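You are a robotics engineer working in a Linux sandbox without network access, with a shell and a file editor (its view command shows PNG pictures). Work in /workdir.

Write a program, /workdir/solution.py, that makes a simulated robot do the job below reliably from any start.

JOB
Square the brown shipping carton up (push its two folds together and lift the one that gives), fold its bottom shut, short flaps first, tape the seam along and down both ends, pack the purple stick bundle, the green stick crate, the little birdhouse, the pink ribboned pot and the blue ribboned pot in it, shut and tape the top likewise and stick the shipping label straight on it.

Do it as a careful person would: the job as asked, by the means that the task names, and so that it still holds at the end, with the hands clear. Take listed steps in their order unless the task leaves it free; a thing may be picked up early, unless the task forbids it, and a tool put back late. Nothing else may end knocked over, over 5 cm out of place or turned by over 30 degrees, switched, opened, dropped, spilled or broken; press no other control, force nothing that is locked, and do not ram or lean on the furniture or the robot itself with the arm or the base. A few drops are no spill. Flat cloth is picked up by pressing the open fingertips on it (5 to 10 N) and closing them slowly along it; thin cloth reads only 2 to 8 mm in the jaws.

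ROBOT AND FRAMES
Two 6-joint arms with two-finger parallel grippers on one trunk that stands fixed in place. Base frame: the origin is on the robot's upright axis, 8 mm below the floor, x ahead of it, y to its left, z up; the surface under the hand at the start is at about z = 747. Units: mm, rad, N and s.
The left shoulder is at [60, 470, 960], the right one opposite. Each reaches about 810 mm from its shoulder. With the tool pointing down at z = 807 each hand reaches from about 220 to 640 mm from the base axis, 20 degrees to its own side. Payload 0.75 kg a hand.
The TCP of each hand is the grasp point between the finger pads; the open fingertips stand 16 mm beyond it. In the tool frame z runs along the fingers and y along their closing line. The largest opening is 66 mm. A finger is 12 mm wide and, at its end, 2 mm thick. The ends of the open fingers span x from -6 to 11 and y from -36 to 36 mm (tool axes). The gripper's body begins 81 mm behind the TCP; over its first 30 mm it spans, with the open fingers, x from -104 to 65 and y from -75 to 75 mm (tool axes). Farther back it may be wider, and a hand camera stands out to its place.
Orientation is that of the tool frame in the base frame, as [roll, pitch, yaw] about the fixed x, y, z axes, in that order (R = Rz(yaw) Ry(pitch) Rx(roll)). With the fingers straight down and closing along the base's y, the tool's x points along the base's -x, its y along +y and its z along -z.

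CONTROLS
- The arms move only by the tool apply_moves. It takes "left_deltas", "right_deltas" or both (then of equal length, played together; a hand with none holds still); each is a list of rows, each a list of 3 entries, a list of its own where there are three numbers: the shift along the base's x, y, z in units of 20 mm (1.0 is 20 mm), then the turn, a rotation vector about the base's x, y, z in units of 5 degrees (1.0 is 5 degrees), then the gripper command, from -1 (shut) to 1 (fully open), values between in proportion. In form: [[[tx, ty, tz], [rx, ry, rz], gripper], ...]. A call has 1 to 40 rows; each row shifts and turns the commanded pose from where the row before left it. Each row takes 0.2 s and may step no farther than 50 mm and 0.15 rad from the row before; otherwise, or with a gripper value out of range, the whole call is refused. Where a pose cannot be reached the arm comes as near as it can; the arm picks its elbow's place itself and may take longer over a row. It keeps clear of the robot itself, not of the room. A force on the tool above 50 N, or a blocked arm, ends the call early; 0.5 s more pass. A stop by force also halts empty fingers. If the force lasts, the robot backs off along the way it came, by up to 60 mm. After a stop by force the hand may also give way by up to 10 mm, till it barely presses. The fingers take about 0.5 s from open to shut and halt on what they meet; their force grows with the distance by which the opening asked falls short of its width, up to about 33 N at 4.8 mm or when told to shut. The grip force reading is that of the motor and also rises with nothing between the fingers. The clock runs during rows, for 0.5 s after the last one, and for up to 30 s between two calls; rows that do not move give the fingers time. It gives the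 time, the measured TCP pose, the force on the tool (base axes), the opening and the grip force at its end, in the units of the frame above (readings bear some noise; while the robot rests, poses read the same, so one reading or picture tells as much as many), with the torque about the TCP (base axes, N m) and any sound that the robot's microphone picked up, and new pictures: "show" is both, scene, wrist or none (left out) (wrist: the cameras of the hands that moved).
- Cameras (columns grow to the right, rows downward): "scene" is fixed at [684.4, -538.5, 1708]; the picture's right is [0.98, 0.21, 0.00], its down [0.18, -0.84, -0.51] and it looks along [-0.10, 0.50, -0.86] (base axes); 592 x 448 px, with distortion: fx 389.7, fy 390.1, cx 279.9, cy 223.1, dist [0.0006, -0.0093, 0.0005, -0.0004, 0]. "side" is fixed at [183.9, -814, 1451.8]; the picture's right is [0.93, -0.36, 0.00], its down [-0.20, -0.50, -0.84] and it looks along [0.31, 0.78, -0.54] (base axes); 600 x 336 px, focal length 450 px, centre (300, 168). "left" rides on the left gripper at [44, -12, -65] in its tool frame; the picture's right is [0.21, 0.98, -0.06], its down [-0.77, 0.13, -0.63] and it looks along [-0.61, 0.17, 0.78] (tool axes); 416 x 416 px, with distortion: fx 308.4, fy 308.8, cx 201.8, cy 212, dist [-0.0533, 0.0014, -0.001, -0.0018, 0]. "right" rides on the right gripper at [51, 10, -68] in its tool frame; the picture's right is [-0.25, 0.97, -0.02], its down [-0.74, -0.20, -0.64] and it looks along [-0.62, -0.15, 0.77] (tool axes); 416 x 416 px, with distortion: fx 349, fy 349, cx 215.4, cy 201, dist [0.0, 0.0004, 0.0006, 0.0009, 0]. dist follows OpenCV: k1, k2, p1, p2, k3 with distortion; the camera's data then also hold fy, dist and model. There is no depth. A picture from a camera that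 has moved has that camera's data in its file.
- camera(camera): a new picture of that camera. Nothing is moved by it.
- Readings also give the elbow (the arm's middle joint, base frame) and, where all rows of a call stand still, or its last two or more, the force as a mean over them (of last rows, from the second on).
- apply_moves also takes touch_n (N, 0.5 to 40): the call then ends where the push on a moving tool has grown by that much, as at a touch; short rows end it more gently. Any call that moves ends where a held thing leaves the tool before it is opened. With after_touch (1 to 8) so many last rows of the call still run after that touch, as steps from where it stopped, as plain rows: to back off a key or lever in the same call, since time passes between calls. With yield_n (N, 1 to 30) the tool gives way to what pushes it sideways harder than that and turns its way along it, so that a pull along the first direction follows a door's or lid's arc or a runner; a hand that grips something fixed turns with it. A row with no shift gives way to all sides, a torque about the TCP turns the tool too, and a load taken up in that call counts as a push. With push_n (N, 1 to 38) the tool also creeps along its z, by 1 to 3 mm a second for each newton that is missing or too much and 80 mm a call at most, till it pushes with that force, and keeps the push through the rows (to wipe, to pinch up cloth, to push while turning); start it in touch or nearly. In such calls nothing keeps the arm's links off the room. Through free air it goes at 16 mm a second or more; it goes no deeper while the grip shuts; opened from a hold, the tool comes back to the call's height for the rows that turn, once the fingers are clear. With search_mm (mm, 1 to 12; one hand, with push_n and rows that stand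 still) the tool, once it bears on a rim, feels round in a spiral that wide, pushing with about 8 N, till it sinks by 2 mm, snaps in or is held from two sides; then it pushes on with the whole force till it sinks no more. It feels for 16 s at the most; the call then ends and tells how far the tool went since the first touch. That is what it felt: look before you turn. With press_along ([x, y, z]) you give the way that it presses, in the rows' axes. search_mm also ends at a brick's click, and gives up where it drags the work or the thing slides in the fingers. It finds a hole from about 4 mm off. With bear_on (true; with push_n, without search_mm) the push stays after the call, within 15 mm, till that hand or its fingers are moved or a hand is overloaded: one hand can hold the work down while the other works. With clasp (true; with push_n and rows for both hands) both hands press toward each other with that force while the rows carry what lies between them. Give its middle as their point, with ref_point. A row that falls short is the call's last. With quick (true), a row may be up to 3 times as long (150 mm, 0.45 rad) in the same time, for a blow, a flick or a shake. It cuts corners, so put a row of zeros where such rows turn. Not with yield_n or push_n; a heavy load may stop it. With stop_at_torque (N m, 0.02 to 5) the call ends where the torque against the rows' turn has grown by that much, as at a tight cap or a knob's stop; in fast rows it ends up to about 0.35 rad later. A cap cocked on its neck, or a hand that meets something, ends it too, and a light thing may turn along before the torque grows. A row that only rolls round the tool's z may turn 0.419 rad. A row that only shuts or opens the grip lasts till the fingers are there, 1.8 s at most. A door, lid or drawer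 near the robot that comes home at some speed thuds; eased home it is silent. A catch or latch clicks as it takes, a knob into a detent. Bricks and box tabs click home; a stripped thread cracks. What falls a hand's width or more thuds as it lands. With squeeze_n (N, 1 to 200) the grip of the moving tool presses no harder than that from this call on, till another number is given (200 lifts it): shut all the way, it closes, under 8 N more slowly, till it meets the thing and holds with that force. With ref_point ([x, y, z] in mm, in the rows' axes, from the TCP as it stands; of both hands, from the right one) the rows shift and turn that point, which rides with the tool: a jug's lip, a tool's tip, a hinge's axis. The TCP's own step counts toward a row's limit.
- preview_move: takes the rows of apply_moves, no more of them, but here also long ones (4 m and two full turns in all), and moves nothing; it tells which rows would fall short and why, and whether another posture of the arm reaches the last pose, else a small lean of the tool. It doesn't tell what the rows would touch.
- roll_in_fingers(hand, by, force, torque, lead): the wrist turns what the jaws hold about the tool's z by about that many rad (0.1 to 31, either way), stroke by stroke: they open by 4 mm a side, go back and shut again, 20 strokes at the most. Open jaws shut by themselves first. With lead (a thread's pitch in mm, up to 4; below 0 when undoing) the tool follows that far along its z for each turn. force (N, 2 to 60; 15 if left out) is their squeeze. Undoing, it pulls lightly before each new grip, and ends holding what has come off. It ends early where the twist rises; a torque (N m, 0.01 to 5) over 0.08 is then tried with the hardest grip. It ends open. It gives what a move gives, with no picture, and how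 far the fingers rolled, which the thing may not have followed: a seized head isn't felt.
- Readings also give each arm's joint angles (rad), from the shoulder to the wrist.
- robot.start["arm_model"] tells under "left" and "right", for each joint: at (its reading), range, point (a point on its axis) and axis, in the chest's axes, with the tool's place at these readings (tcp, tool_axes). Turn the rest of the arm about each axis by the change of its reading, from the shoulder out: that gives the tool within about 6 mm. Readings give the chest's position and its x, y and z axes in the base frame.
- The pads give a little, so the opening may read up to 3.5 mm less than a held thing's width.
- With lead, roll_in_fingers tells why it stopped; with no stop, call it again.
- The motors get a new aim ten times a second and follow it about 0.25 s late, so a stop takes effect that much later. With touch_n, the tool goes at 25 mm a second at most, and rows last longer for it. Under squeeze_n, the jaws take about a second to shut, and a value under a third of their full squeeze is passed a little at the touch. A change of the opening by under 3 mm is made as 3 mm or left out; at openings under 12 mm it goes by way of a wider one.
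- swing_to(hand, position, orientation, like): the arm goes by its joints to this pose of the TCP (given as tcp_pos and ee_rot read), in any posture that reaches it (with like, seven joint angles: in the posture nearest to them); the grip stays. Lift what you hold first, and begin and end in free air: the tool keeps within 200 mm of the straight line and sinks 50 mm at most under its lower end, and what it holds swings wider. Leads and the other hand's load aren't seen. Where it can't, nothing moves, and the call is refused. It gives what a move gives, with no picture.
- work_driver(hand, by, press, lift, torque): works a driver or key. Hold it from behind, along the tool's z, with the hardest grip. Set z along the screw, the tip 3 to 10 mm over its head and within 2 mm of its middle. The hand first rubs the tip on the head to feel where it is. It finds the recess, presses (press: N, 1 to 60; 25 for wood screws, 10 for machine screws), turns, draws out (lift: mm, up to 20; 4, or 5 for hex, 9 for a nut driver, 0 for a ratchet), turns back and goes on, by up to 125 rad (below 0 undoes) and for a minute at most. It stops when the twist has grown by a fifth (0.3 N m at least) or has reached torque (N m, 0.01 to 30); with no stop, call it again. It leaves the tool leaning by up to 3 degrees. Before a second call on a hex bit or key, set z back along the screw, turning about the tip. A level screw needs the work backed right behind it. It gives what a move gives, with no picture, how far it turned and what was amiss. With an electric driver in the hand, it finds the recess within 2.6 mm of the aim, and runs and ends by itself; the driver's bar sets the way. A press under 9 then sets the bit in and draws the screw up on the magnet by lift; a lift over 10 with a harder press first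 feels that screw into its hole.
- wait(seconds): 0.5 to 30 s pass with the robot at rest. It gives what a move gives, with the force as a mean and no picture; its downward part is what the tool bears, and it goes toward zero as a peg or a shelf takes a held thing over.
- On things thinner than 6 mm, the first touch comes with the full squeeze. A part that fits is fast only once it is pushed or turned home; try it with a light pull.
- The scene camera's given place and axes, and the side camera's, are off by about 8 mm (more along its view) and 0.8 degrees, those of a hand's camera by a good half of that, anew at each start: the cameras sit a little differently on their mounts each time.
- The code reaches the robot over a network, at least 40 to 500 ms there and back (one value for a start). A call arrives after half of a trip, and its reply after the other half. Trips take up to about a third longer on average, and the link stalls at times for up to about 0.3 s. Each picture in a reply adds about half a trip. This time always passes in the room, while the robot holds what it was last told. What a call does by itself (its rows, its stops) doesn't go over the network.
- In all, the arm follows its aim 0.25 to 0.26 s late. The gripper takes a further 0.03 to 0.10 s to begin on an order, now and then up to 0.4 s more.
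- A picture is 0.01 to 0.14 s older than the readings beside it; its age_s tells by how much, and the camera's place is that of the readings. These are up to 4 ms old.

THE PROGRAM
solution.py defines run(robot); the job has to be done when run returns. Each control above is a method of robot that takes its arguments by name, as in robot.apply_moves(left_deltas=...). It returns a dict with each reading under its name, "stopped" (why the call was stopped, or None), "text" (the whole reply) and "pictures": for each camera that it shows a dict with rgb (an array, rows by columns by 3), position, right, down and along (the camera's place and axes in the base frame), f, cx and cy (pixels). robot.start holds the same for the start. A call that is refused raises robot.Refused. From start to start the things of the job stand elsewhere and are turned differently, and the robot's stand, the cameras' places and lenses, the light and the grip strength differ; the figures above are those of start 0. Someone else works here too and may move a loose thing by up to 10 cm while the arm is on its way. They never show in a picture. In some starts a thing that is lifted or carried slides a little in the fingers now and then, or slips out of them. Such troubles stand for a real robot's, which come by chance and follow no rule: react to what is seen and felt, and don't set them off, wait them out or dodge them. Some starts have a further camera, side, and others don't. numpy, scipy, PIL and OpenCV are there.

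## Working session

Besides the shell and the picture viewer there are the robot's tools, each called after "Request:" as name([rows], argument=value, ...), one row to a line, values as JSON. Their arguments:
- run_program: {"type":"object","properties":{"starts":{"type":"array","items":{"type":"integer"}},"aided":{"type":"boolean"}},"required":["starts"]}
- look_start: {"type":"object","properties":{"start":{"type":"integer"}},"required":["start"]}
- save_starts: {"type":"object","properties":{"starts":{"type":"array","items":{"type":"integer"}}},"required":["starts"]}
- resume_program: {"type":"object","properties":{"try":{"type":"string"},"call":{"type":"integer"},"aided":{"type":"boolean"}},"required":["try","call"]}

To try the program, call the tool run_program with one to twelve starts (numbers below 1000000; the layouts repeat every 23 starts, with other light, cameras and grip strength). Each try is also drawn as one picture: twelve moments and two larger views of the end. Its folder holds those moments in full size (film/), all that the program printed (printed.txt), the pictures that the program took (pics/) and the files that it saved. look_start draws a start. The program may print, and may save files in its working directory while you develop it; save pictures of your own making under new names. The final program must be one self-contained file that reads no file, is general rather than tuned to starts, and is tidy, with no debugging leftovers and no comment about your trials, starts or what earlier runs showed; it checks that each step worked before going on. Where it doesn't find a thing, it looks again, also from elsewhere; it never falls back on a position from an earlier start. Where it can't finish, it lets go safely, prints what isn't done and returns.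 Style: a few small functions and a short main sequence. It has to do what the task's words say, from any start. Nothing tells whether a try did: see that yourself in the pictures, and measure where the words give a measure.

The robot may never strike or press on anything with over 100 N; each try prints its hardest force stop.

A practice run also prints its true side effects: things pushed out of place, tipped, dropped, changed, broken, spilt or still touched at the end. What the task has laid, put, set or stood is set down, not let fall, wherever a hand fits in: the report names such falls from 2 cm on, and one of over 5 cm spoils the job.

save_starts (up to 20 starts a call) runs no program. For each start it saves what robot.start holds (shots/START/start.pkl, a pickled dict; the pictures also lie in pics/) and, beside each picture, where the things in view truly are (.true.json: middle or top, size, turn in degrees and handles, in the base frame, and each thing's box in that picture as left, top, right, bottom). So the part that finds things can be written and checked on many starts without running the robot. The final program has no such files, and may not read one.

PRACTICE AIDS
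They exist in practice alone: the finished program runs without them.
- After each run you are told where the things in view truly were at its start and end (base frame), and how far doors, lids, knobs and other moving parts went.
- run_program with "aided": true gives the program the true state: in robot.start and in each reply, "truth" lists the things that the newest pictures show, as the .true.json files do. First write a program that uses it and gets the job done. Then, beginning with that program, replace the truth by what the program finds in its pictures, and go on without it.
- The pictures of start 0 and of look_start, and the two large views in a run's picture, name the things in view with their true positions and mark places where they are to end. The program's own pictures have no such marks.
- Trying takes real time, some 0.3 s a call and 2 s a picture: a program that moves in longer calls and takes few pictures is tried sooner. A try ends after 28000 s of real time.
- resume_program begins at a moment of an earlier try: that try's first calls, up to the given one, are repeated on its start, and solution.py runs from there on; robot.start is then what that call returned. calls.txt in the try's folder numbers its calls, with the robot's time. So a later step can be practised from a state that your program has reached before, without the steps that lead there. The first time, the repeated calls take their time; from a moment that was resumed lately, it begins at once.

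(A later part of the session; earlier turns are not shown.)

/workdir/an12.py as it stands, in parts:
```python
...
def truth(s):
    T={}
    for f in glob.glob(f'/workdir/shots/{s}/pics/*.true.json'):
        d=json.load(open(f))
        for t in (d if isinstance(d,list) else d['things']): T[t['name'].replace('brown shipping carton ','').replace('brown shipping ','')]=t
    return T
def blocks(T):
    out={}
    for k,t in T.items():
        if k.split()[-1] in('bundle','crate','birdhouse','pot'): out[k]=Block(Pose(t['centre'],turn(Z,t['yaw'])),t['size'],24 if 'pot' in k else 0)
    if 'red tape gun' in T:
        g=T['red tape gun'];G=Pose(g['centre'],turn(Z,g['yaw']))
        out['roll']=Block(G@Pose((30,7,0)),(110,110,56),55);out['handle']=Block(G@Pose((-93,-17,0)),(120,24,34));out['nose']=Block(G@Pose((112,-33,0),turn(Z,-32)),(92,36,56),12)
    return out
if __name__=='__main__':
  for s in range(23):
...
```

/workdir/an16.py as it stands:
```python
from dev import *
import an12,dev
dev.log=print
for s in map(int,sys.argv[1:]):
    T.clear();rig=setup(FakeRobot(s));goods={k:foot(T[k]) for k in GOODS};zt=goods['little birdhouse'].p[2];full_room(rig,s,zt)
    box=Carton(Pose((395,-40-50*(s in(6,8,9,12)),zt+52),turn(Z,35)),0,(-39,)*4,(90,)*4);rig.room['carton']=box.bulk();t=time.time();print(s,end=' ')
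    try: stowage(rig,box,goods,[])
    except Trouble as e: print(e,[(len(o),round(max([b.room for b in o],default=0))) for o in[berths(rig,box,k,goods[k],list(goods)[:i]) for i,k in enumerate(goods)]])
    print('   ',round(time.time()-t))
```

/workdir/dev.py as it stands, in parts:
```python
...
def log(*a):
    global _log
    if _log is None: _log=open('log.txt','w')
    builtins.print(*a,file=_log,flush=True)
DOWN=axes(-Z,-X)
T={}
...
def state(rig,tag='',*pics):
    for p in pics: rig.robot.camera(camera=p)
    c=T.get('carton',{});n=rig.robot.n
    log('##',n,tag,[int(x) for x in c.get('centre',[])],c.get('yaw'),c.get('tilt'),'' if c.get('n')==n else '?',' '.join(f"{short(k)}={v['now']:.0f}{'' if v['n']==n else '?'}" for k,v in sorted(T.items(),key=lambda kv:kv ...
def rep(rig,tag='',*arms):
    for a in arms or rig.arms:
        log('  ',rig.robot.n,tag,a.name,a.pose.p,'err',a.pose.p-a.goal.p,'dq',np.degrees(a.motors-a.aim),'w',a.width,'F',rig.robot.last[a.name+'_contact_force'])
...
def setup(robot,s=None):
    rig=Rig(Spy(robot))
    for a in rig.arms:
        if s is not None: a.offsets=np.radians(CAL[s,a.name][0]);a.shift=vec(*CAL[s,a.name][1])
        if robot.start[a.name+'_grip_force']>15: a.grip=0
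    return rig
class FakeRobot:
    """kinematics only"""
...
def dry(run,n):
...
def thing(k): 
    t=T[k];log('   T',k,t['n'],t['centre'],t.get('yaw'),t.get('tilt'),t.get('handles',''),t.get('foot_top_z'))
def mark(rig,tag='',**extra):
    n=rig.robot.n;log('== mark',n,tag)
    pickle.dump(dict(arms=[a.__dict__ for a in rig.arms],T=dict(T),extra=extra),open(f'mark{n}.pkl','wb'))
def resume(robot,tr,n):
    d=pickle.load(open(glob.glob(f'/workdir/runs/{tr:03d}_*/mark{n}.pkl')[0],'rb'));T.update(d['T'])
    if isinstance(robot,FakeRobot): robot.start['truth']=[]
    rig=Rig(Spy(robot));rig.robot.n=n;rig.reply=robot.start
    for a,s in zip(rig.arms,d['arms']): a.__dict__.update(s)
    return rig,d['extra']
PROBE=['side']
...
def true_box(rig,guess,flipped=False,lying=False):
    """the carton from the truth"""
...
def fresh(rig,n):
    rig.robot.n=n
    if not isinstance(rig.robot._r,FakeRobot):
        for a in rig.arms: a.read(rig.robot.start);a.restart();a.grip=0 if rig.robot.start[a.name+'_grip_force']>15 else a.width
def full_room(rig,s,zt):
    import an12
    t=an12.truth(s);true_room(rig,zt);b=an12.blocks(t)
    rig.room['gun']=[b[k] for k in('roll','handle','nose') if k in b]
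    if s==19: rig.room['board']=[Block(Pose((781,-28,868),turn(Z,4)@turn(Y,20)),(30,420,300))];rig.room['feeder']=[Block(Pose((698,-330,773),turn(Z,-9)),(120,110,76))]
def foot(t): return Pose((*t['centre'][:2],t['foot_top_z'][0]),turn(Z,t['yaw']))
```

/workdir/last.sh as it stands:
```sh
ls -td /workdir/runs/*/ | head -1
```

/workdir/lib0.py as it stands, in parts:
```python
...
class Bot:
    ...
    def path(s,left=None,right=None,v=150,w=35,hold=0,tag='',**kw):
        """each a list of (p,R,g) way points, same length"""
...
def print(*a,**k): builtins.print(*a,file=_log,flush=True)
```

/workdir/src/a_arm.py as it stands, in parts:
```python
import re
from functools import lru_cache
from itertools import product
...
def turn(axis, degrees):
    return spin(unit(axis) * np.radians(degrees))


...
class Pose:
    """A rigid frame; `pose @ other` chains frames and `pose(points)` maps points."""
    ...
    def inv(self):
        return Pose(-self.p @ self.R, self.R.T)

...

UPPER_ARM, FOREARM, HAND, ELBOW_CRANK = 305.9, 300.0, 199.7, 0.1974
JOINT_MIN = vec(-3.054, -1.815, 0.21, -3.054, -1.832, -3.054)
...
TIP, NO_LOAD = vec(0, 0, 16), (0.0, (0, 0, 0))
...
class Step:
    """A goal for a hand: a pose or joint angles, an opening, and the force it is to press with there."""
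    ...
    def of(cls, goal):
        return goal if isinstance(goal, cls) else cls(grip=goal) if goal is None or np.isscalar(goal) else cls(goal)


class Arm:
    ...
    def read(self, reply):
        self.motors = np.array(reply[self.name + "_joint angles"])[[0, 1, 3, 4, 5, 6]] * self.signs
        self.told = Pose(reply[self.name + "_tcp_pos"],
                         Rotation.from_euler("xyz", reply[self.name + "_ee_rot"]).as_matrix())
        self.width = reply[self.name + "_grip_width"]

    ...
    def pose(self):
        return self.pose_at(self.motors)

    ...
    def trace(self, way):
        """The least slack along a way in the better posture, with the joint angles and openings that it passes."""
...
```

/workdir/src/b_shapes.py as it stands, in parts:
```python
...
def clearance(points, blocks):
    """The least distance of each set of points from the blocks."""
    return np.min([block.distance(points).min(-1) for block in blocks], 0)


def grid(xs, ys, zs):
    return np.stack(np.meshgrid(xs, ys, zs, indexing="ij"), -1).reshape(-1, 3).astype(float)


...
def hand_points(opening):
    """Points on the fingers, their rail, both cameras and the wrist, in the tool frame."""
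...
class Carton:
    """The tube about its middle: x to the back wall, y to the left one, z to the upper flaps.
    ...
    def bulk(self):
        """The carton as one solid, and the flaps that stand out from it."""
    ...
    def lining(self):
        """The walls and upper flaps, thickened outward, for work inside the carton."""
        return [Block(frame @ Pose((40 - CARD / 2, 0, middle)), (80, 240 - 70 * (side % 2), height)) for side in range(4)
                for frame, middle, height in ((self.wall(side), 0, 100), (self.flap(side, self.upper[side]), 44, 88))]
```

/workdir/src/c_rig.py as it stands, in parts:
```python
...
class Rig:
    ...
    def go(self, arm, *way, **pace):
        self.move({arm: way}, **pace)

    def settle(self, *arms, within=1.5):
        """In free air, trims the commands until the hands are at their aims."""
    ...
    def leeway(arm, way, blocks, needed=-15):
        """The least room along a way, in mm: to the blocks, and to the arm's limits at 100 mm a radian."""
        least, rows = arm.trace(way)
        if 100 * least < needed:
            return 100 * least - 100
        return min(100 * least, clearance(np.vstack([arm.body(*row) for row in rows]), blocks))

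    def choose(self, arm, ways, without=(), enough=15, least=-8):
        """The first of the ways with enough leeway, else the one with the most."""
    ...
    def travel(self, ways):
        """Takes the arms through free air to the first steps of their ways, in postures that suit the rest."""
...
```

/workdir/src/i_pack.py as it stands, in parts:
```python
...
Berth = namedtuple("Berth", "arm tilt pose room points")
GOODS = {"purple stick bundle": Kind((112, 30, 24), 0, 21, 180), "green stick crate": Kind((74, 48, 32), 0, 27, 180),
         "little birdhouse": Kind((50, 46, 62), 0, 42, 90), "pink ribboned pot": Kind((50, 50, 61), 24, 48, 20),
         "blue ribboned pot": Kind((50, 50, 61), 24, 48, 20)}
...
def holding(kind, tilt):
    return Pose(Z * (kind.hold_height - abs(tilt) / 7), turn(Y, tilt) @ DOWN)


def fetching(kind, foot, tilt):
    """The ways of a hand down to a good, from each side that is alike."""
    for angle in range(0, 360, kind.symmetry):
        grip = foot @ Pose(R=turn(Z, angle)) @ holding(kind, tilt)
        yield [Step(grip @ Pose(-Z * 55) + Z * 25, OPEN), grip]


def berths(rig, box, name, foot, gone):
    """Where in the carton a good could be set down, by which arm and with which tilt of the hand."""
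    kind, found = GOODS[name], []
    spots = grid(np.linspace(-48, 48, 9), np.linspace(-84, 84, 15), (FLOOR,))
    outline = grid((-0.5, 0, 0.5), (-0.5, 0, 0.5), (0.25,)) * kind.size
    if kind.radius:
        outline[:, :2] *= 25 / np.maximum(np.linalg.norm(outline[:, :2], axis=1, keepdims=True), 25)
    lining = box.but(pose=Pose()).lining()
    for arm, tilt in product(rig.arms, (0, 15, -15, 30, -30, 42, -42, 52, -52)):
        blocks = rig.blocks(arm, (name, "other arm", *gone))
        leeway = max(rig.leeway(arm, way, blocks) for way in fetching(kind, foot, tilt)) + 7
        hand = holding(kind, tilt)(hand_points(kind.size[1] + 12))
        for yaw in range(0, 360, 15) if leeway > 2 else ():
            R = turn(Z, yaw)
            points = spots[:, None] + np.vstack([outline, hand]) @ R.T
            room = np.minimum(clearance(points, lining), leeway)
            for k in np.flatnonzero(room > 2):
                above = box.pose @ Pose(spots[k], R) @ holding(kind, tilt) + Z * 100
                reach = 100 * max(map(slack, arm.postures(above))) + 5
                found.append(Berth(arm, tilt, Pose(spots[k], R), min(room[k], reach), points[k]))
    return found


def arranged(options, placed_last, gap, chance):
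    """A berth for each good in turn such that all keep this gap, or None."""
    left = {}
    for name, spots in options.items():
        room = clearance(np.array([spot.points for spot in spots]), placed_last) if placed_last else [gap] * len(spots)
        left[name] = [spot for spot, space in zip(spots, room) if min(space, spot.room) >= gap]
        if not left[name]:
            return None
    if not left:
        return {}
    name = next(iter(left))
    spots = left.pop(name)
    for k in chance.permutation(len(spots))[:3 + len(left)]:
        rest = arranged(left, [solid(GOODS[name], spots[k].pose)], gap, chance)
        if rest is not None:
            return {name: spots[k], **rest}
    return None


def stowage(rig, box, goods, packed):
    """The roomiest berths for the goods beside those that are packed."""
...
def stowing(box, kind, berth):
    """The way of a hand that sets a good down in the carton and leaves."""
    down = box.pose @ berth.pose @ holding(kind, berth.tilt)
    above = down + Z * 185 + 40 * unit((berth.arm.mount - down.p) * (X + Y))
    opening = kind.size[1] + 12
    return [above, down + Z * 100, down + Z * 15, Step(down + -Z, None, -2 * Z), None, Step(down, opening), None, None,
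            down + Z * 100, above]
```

```bash
cd /workdir && sed -i 's/^from functools import lru_cache/from collections import namedtuple\nfrom functools import lru_cache/' src/a_arm.py
export OMP_NUM_THREADS=1 OPENBLAS_NUM_THREADS=1; python3 an16.py 19 0 1 3 4 5 6 > tmp/o1 & python3 an16.py 7 8 9 11 12 15 17 > tmp/o2; wait; cat tmp/o1 tmp/o2 | sed 's/array//g; s/[.,]//g; s/  */ /g' | paste - -
```

```text
19 the goods find no room in the carton [(788 7) (1486 15) (0 0) (2734 25) (3638 25)]	 32
0 stowage 55 [('l' 0 ([ 0 24]) -75) ('l' -30 ([-36 -48]) -135) ('l' -52 ([ 36 -72]) -60) ('l' -30 ([48 36]) 0) ('l' -30 ([-48 24]) 180)]	 15
1 stowage 60 [('l' -15 ([24 0]) -45) ('l' -30 ([-24 -36]) -135) ('l' 15 ([24 72]) -120) ('l' 15 ([-48 48]) -15) ('l' -30 ([ 24 -72]) -75)]	 16
3 the goods find no room in the carton [(788 11) (1486 15) (0 0) (3638 24) (2734 21)]	 26
4 stowage 75 [('l' 0 ([ 0 36]) -90) ('l' -30 ([-24 -60]) -120) ('l' -15 ([48 48]) 0) ('l' -30 ([-48 48]) 165) ('l' -42 ([ 36 -72]) -45)]	 15
5 the goods find no room in the carton [(0 0) (1476 15) (2106 22) (3638 25) (3638 25)]	 27
6 the goods find no room in the carton [(0 0) (0 0) (0 0) (2734 15) (2734 21)]	 13
7 stowage 75 [('l' -15 ([12 0]) -30) ('l' -30 ([-24 -48]) -120) ('l' 15 ([-12 84]) -90) ('l' -15 ([48 48]) 0) ('l' -42 ([ 36 -72]) -45)]	 21
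8 the goods find no room in the carton [(782 9) (0 0) (2932 14) (3638 15) (4166 15)]	 27
9 the goods find no room in the carton [(0 0) (730 9) (2932 14) (1642 12) (2734 15)]	 23
11 stowage 65 [('l' 0 ([ 0 36]) -105) ('l' -30 ([ 24 -60]) -60) ('l' -15 ([-48 48]) 165) ('l' -30 ([48 36]) 0) ('l' -42 ([-36 -72]) -135)]	 16
12 stowage 30 [('l' -52 ([ 36 -60]) -60) ('l' -15 ([-24 24]) -120) ('l' 52 ([-36 -72]) 60) ('l' -30 ([48 24]) -30) ('l' 0 ([24 72]) -90)]	 13
15 stowage 75 [('l' 0 ([ 0 36]) -90) ('l' -30 ([ 24 -60]) -60) ('l' -42 ([-48 36]) 180) ('l' 15 ([48 36]) 165) ('l' -42 ([-36 -72]) -135)]	 16
17 stowage 65 [('l' 0 ([ 0 36]) -90) ('l' -30 ([ 24 -60]) -60) ('l' -15 ([-48 36]) 180) ('l' -42 ([-36 -72]) -135) ('l' 15 ([48 36]) 165)]	 13
```

```bash
cd /workdir && cat > an17.py <<'E'
from dev import *
import an12
for s in(0,23,1,24): t=an12.truth(s);print(s,[(t[k]['centre'][:2],t[k]['yaw']) for k in list(GOODS)+['carton']])
for s in range(23):
    T.clear();rig=setup(FakeRobot(s));goods={k:foot(T[k]) for k in GOODS};zt=goods['little birdhouse'].p[2];full_room(rig,s,zt)
    box=Carton(Pose((395,-40-50*(s in(6,8,9,12)),zt+52),turn(Z,35)),0,(-39,)*4,(90,)*4);rig.room['carton']=box.bulk()
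    for k,f in goods.items():
        def best(skews,wo): return max((round(rig.leeway(a,w,rig.blocks(a,(*GOODS,'other arm',*wo)))),a.name[0],t,sk) for a in rig.arms if np.linalg.norm((f.p-a.mount)[:2])<770 for t in(0,25,-25,42,-42,52,-52,62,-62) for sk in skews for w in fetching(GOODS[k],f@Pose(R=turn(Z,sk)),t))
        b=best((0,),())
        if b[0]<8: print(s,k,f.p[:2],b,'skew',best((22,-22),()),'no box',best((0,),('carton',)),best((22,-22),('carton',)))
E
python3 an17.py
```

```text
Traceback (most recent call last):
  File "/workdir/an17.py", line 3, in <module>
    for s in(0,23,1,24): t=an12.truth(s);print(s,[(t[k]['centre'][:2],t[k]['yaw']) for k in list(GOODS)+['carton']])
                                                   ~^^^
KeyError: 'carton'
```

```bash
cd /workdir && sed -i "s/list(GOODS)+\['carton'\]/GOODS/" an17.py; python3 an17.py
```

```text
0 [([516.0, 292.0], -144.0), ([339.0, 274.0], 88.0), ([656.0, 253.0], 127.0), ([431.0, 319.0], -156.0), ([726.0, 272.0], 133.0)]
23 [([516.0, 292.0], -144.0), ([339.0, 274.0], 88.0), ([656.0, 253.0], 127.0), ([431.0, 319.0], -156.0), ([726.0, 272.0], 133.0)]
1 [([374.0, 332.0], -7.0), ([583.0, 216.0], -88.0), ([483.0, 340.0], -154.0), ([639.0, 305.0], -94.0), ([352.0, 230.0], 84.0)]
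24 [([374.0, 332.0], -7.0), ([583.0, 216.0], -88.0), ([483.0, 339.0], -154.0), ([639.0, 305.0], -94.0), ([352.0, 229.0], 84.0)]
0 purple stick bundle [516. 292.] (5, 'l', 0, 0) skew (5, 'l', 0, 22) no box (5, 'l', 0, 0) (5, 'l', 0, 22)
1 purple stick bundle [374. 332.] (5, 'l', 0, 0) skew (5, 'l', 0, 22) no box (5, 'l', 0, 0) (5, 'l', 0, 22)
2 purple stick bundle [250. 453.] (4, 'l', 0, 0) skew (5, 'l', 0, 22) no box (4, 'l', 0, 0) (5, 'l', 0, 22)
3 purple stick bundle [480. 260.] (5, 'l', 0, 0) skew (5, 'l', 0, 22) no box (5, 'l', 0, 0) (5, 'l', 0, 22)
3 little birdhouse [627.  61.] (-8, 'l', 52, 0) skew (11, 'l', 52, 22) no box (-8, 'l', 52, 0) (11, 'l', 52, 22)
4 purple stick bundle [437. 184.] (2, 'l', 0, 0) skew (0, 'l', 25, -22) no box (5, 'l', 0, 0) (5, 'l', 0, 22)
5 purple stick bundle [643. 146.] (-132, 'l', 0, 0) skew (-9, 'l', -52, 22) no box (-132, 'l', 0, 0) (-9, 'l', -52, 22)
6 purple stick bundle [375.  45.] (-39, 'r', 62, 0) skew (-27, 'l', -62, -22) no box (5, 'l', 0, 0) (5, 'l', 0, 22)
6 green stick crate [484. 112.] (-11, 'l', 0, 0) skew (-1, 'l', -52, -22) no box (11, 'l', 0, 0) (11, 'l', 0, 22)
6 little birdhouse [602.  25.] (-20, 'l', -52, 0) skew (1, 'l', 52, 22) no box (-11, 'l', 52, 0) (7, 'l', 52, -22)
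7 purple stick bundle [338. 268.] (5, 'l', 0, 0) skew (5, 'l', 0, 22) no box (5, 'l', 0, 0) (5, 'l', 0, 22)
8 purple stick bundle [356. 221.] (5, 'l', 0, 0) skew (5, 'l', 0, 22) no box (5, 'l', 0, 0) (5, 'l', 0, 22)
8 green stick crate [577. 159.] (-132, 'l', 0, 0) skew (6, 'l', 25, 22) no box (-132, 'l', 0, 0) (6, 'l', 25, 22)
9 purple stick bundle [ 654. -129.] (-28, 'r', -42, 0) skew (-13, 'r', -25, 22) no box (-1, 'r', 42, 0) (-1, 'r', 42, 22)
9 green stick crate [449. 122.] (6, 'l', 25, 0) skew (6, 'l', 25, 22) no box (11, 'l', 0, 0) (11, 'l', 0, 22)
10 purple stick bundle [347. 356.] (5, 'l', 0, 0) skew (5, 'l', 0, 22) no box (5, 'l', 0, 0) (5, 'l', 0, 22)
11 purple stick bundle [642. 385.] (4, 'l', 0, 0) skew (4, 'l', 0, 22) no box (4, 'l', 0, 0) (4, 'l', 0, 22)
12 purple stick bundle [348. 142.] (0, 'l', 25, 0) skew (0, 'l', 25, 22) no box (5, 'l', 0, 0) (5, 'l', 0, 22)
12 green stick crate [478. 143.] (-1, 'l', 42, 0) skew (10, 'l', 0, 22) no box (11, 'l', 0, 0) (11, 'l', 0, 22)
13 purple stick bundle [652. 373.] (0, 'l', 25, 0) skew (0, 'l', 25, 22) no box (0, 'l', 25, 0) (0, 'l', 25, 22)
14 purple stick bundle [316. 257.] (5, 'l', 0, 0) skew (5, 'l', 0, 22) no box (5, 'l', 0, 0) (5, 'l', 0, 22)
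15 purple stick bundle [391. 466.] (5, 'l', 0, 0) skew (5, 'l', 0, 22) no box (5, 'l', 0, 0) (5, 'l', 0, 22)
15 green stick crate [623. 100.] (5, 'l', 42, 0) skew (5, 'l', 42, 22) no box (5, 'l', 42, 0) (5, 'l', 42, 22)
16 purple stick bundle [402. 236.] (5, 'l', 0, 0) skew (5, 'l', 0, 22) no box (5, 'l', 0, 0) (5, 'l', 0, 22)
17 purple stick bundle [526. 286.] (5, 'l', 0, 0) skew (5, 'l', 0, 22) no box (5, 'l', 0, 0) (5, 'l', 0, 22)
18 purple stick bundle [492. 294.] (5, 'l', 0, 0) skew (5, 'l', 0, 22) no box (5, 'l', 0, 0) (5, 'l', 0, 22)
19 purple stick bundle [285. 307.] (5, 'l', 0, 0) skew (5, 'l', 0, 22) no box (5, 'l', 0, 0) (5, 'l', 0, 22)
19 little birdhouse [620. -34.] (-20, 'r', 52, 0) skew (-14, 'l', -62, -22) no box (0, 'r', 52, 0) (8, 'r', 52, -22)
20 purple stick bundle [251. 405.] (5, 'l', 0, 0) skew (5, 'l', 0, 22) no box (5, 'l', 0, 0) (5, 'l', 0, 22)
21 purple stick bundle [361. 184.] (0, 'l', 25, 0) skew (0, 'l', 25, -22) no box (5, 'l', 0, 0) (5, 'l', 0, 22)
21 green stick crate [460. 145.] (5, 'l', 42, 0) skew (5, 'l', 42, -22) no box (11, 'l', 0, 0) (11, 'l', 0, 22)
22 purple stick bundle [542. 223.] (5, 'l', 0, 0) skew (5, 'l', 0, 22) no box (5, 'l', 0, 0) (5, 'l', 0, 22)
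```

```bash
cd /workdir && python3 - <<'E'
s=open('src/i_pack.py').read()
a=s.index("    for arm, tilt in product(rig.arms");b=s.index("def arranged")
s=s[:a]+'''    for arm, tilt in product(rig.arms, (0, 15, -15, 30, -30, 42, -42, 52, -52)):
        blocks = rig.blocks(arm, (name, "other arm", *gone))
        leeway = max(rig.leeway(arm, way, blocks) for way in fetching(kind, foot, tilt)) + 7
        grip = holding(kind, tilt)
        shape = np.vstack([outline, grip(hand_points(kind.size[1] + 12))])
        for R in [turn(Z, yaw) for yaw in range(0, 360, 15)] if leeway > 2 else ():
            wrists = box.pose(spots + R @ grip(-Z * HAND)) + Z * 100 - arm.mount
            room = np.minimum((REACH - np.linalg.norm(wrists, axis=1)) * 0.7, leeway)
            room = np.minimum(room, clearance(spots[:, None] + shape @ R.T, lining))
            found += [Berth(arm, tilt, Pose(spots[k], R), room[k], spots[k] + shape[shape[:, 2] < 75] @ R.T)
                      for k in np.flatnonzero(room > 2)]
    return found


'''+s[b:]
open('src/i_pack.py','w').write(s)
s=open('src/a_arm.py').read()
s=s.replace("UPPER_ARM, FOREARM, HAND, ELBOW_CRANK = 305.9, 300.0, 199.7, 0.1974","UPPER_ARM, FOREARM, HAND, ELBOW_CRANK, REACH = 305.9, 300.0, 199.7, 0.1974, 598")
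open('src/a_arm.py','w').write(s)
s=open('src/c_rig.py').read()
s=s.replace('''        least, rows = arm.trace(way)
''','''        if np.linalg.norm(Step.of(way[0]).to(-Z * HAND) - arm.mount) > REACH + 15:
            return -np.inf
        least, rows = arm.trace(way)
''')
open('src/c_rig.py','w').write(s)
E
cat > an16.py <<'E'
from dev import *
import an12,dev
dev.log=lambda *a:print(a[1],end=' ')
for s in map(int,sys.argv[1:]):
  for x,y,yaw in((395,-40,35),(395,-40,10),(395,-40,-15),(380,0,35),(380,0,10),(380,0,-15)):
    T.clear();rig=setup(FakeRobot(s));goods={k:foot(T[k]) for k in GOODS};zt=goods['little birdhouse'].p[2];full_room(rig,s,zt)
    box=Carton(Pose((x,y,zt+52),turn(Z,yaw)),0,(-39,)*4,(90,)*4);rig.room['carton']=box.bulk();t=time.time();print(s,x,y,yaw,end=' ')
    try: stowage(rig,box,goods,[])
    except Trouble as e: print(e)
    print('t',round(time.time()-t))
E
export OMP_NUM_THREADS=1 OPENBLAS_NUM_THREADS=1; python3 an16.py 0 > tmp/o1 & python3 an16.py 7 > tmp/o2; wait; paste tmp/o1 tmp/o2
cat > solution.py <<'E'
import sys; sys.path.insert(0,'/workdir')
from dev import *
PROBE[:]=['side','scene']
@halting
def run(robot):
    rig,e=resume(robot,61,317);fresh(rig,339);L,R=rig.arms;zt=735;full_room(rig,19,zt);box=true_box(rig,e['box'].but(upper=(-39,)*4),True)
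    goods={k:foot(T[k]) for k in GOODS if 'bird' not in k}
    rig.travel({R:[Pose((330,-330,1050),DOWN)],L:[Pose((330,250,1050),DOWN)]})
    plan=stowage(rig,box,goods,[])
    for k,b in plan.items():
        a=b.arm;kind=GOODS[k];w=rig.choose(a,fetching(kind,goods[k],b.tilt),(k,));rig.travel({a:w});rig.go(a,w[1],speed=60);rig.settle(a);rig.go(a,0,0,0,0);log(a.width);state(rig,'',a.name);thing(k)
        del rig.room[k];a.cargo=holding(kind,b.tilt).inv(grid((-.5,.5),(-.5,.5),(0,1))*kind.size);rig.go(a,w[1]+Z*80)
        w=stowing(box,kind,b);log(rig.leeway(a,w,box.lining()));rig.travel({a:w});rig.go(a,w[1]);rig.settle(a);rig.go(a,*w[2:5],speed=50);rep(rig,'down',a);state(rig,'',a.name);thing(k);rig.go(a,*w[5:],speed=80);a.cargo=TIP
        state(rig,'',a.name);box=true_box(rig,box,True);thing(k);log('   miss',box.pose.inv(foot(T[k]).p)-b.pose.p)
    mark(rig,box=box)
if __name__=='__main__': dry(run,19)
E
python3 solution.py | grep -v '^##\| T '| cut -c1-200
```

```text
0 395 -40 35 	7 395 -40 35 
0.08104062080383301
   q out [-58.  23.  97.   2.  61. -97.] [32. 40. 67.  1. 72. -6.]
0.11104440689086914
   q out [-41.  41.  71.  -9.  41.  17.] [  42.   17.  113.   39.   53. -109.]
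{'name': 'shipping label', 'centre': [673.0, -326.0, 811.0], 'size': [76.0, 114.0, 0.0], 'yaw': -99.0, 'tilt': 0, 'foot_top_z': [810.0, 811.0], 'n': 317} {'name': 'label feeder', 'centre': [698.0, -33
{'name': 'little birdhouse', 'centre': [620.0, -34.0, 766.0], 'size': [50.0, 46.0, 62.0], 'yaw': -118.0, 'tilt': 0, 'foot_top_z': [735.0, 797.0], 'n': 313}
HALT Trouble('the right arm has no room for its work') [16, 12, 127, 106]
Traceback (most recent call last):
  File "/workdir/an16.py", line 8, in <module>
    try: stowage(rig,box,goods,[])
         ~~~~~~~^^^^^^^^^^^^^^^^^^
  File "/workdir/src/i_pack.py", line 74, in stowage
    plan = arranged(options, packed, gap, np.random.default_rng(int(2 * gap)))
  File "/workdir/src/i_pack.py", line 63, in arranged
    rest = arranged(left, [solid(GOODS[name], spots[k].pose)], gap, chance)
  File "/workdir/src/i_pack.py", line 54, in arranged
    room = clearance(np.array([spot.points for spot in spots]), placed_last) if placed_last else [gap] * len(spots)
                     ~~~~~~~~^^^^^^^^^^^^^^^^^^^^^^^^^^^^^^^^^
ValueError: setting an array element with a sequence. The requested array has an inhomogeneous shape after 1 dimensions. The detected shape was (76,) + inhomogeneous part.
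Traceback (most recent call last):
  File "/workdir/an16.py", line 8, in <module>
    try: stowage(rig,box,goods,[])
         ~~~~~~~^^^^^^^^^^^^^^^^^^
  File "/workdir/src/i_pack.py", line 74, in stowage
    plan = arranged(options, packed, gap, np.random.default_rng(int(2 * gap)))
  File "/workdir/src/i_pack.py", line 63, in arranged
    rest = arranged(left, [solid(GOODS[name], spots[k].pose)], gap, chance)
  File "/workdir/src/i_pack.py", line 54, in arranged
    room = clearance(np.array([spot.points for spot in spots]), placed_last) if placed_last else [gap] * len(spots)
                     ~~~~~~~~^^^^^^^^^^^^^^^^^^^^^^^^^^^^^^^^^
ValueError: setting an array element with a sequence. The requested array has an inhomogeneous shape after 1 dimensions. The detected shape was (19,) + inhomogeneous part.
Traceback (most recent call last):
  File "/workdir/solution.py", line 16, in <module>
    if __name__=='__main__': dry(run,19)
                             ~~~^^^^^^^^
  File "/workdir/dev.py", line 71, in dry
    try: run(FakeRobot(n))
         ~~~^^^^^^^^^^^^^^
  File "/workdir/dev.py", line 16, in g
    try: f(robot)
         ~^^^^^^^
  File "/workdir/solution.py", line 9, in run
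    plan=stowage(rig,box,goods,[])
  File "/workdir/src/i_pack.py", line 74, in stowage
    plan = arranged(options, packed, gap, np.random.default_rng(int(2 * gap)))
  File "/workdir/src/i_pack.py", line 63, in arranged
    rest = arranged(left, [solid(GOODS[name], spots[k].pose)], gap, chance)
  File "/workdir/src/i_pack.py", line 54, in arranged
    room = clearance(np.array([spot.points for spot in spots]), placed_last) if placed_last else [gap] * len(spots)
                     ~~~~~~~~^^^^^^^^^^^^^^^^^^^^^^^^^^^^^^^^^
ValueError: setting an array element with a sequence. The requested array has an inhomogeneous shape after 1 dimensions. The detected shape was (155,) + inhomogeneous part.
```

```bash
cd /workdir && python3 - <<'E'
s=open('src/i_pack.py').read()
s=s.replace("spots[k] + shape[shape[:, 2] < 75] @ R.T","spots[k] + lowest @ R.T").replace("        for R in [turn","        lowest = shape[np.argsort(shape[:, 2])[:70]]\n        for R in [turn")
open('src/i_pack.py','w').write(s)
E
cat > d.sh <<'E'
OMP_NUM_THREADS=1 OPENBLAS_NUM_THREADS=1 python3 solution.py 2>&1 | grep -v '^##\| T \|^   q\|^ *[~^]*$' | cut -c1-200 | tail -${1:-8}
E
export OMP_NUM_THREADS=1 OPENBLAS_NUM_THREADS=1; python3 an16.py 0 > tmp/o1 2>&1 & python3 an16.py 7 > tmp/o2 2>&1; wait; paste tmp/o1 tmp/o2 | tail -6; sh d.sh 16
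```

```text
0 395 -40 35 6.5 t 17	7 395 -40 35 6.5 t 20
0 395 -40 10 5.5 t 16	7 395 -40 10 5.5 t 17
0 395 -40 -15 4.5 t 13	7 395 -40 -15 4.5 t 16
0 380 0 35 6.5 t 16	7 380 0 35 8.5 t 18
0 380 0 10 6.0 t 14	7 380 0 10 8.0 t 15
0 380 0 -15 7.0 t 14	7 380 0 -15 8.0 t 15
13.34888037108378
   349 down left [400.6 -24.6 759.6] err [0. 0. 0.] dq [0. 0. 0. 0. 0. 0.] w 49.8 F [1.1, 0.1, -0.6]
   miss [102.9 335.8  -6.8]
49.8
5.273786139786258
   360 down left [399.9 -84.6 763.5] err [0. 0. 0.] dq [0. 0. 0. 0. 0. 0.] w 49.8 F [1.1, 0.1, -0.6]
   miss [213.6 340.2  -6.8]
49.8
6.320682251370194
   372 down left [408.3  25.7 786.6] err [0. 0. 0.] dq [0. 0. 0. 0. 0. 0.] w 49.8 F [1.1, 0.1, -0.6]
   miss [256.3  27.   -6.8]
49.8
7.766543309214157
   383 down left [469.6 -78.2 781.3] err [0. 0. 0.] dq [0. 0. 0. 0. 0. 0.] w 49.8 F [1.1, 0.1, -0.6]
   miss [274.  263.1  -6.8]
== mark 386 
```

```bash
cd /workdir && tail -30 runs/063_start19/calls.txt && ls src tmp && wc -l src/*.py dev.py && cat d.sh show.sh
```

```text
328 318.7 s camera
329 325.4 s apply_moves
330 333.6 s apply_moves
331 334.4 s apply_moves
332 335.1 s apply_moves
333 335.9 s apply_moves
334 339.5 s apply_moves
335 339.6 s camera
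336 339.6 s camera
337 341.7 s apply_moves
338 341.7 s camera
339 341.8 s camera
340 350.5 s apply_moves
341 350.6 s camera
342 353.4 s apply_moves
343 354.6 s swing_to
344 359.4 s apply_moves
345 360.1 s apply_moves
346 360.9 s apply_moves
347 361.6 s apply_moves
348 362.4 s apply_moves
349 362.5 s camera
350 368.6 s apply_moves
351 369.7 s swing_to
352 374.1 s apply_moves
353 374.8 s apply_moves
354 375.6 s apply_moves
355 376.4 s apply_moves
356 377.1 s apply_moves
357 377.2 s camera
src:
a_arm.py
b_shapes.py
c_rig.py
f_square.py
g_fold.py
h_tape.py
i_pack.py

tmp:
a.png
b.png
dev_old.py
fits.pkl
flip1.py
fold_test.py
m.png
m1.png
m2.png
o1
o2
src_old
t.py
tape1.py
tape2.py
tape3.py
  274 src/a_arm.py
   92 src/b_shapes.py
  154 src/c_rig.py
   88 src/f_square.py
   65 src/g_fold.py
   21 src/h_tape.py
   88 src/i_pack.py
  144 dev.py
  926 total
OMP_NUM_THREADS=1 OPENBLAS_NUM_THREADS=1 python3 solution.py 2>&1 | grep -v '^##\| T \|^   q\|^ *[~^]*$' | cut -c1-200 | tail -${1:-8}
d=${D:-$(sh last.sh)}; sed 's/[bflr][bt]f=-\?0?\? //g; s/ dq \[[^]]*\]//; s/\. / /g; s/\.\]/]/g; s/  */ /g' $d/log.txt | tr '\n' '@' | sed 's/@ err/ err/g' | tr '@' '\n' | sed "s, [lr]w=[0-9]*?\?,,g; s, [bflr][bt]f=-\?[012]?\? , ,g; s, [bflr][bt]f=-\?[012]?\? , ,g" | cut -c1-190; cp $d/film.png tmp/m.png
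```

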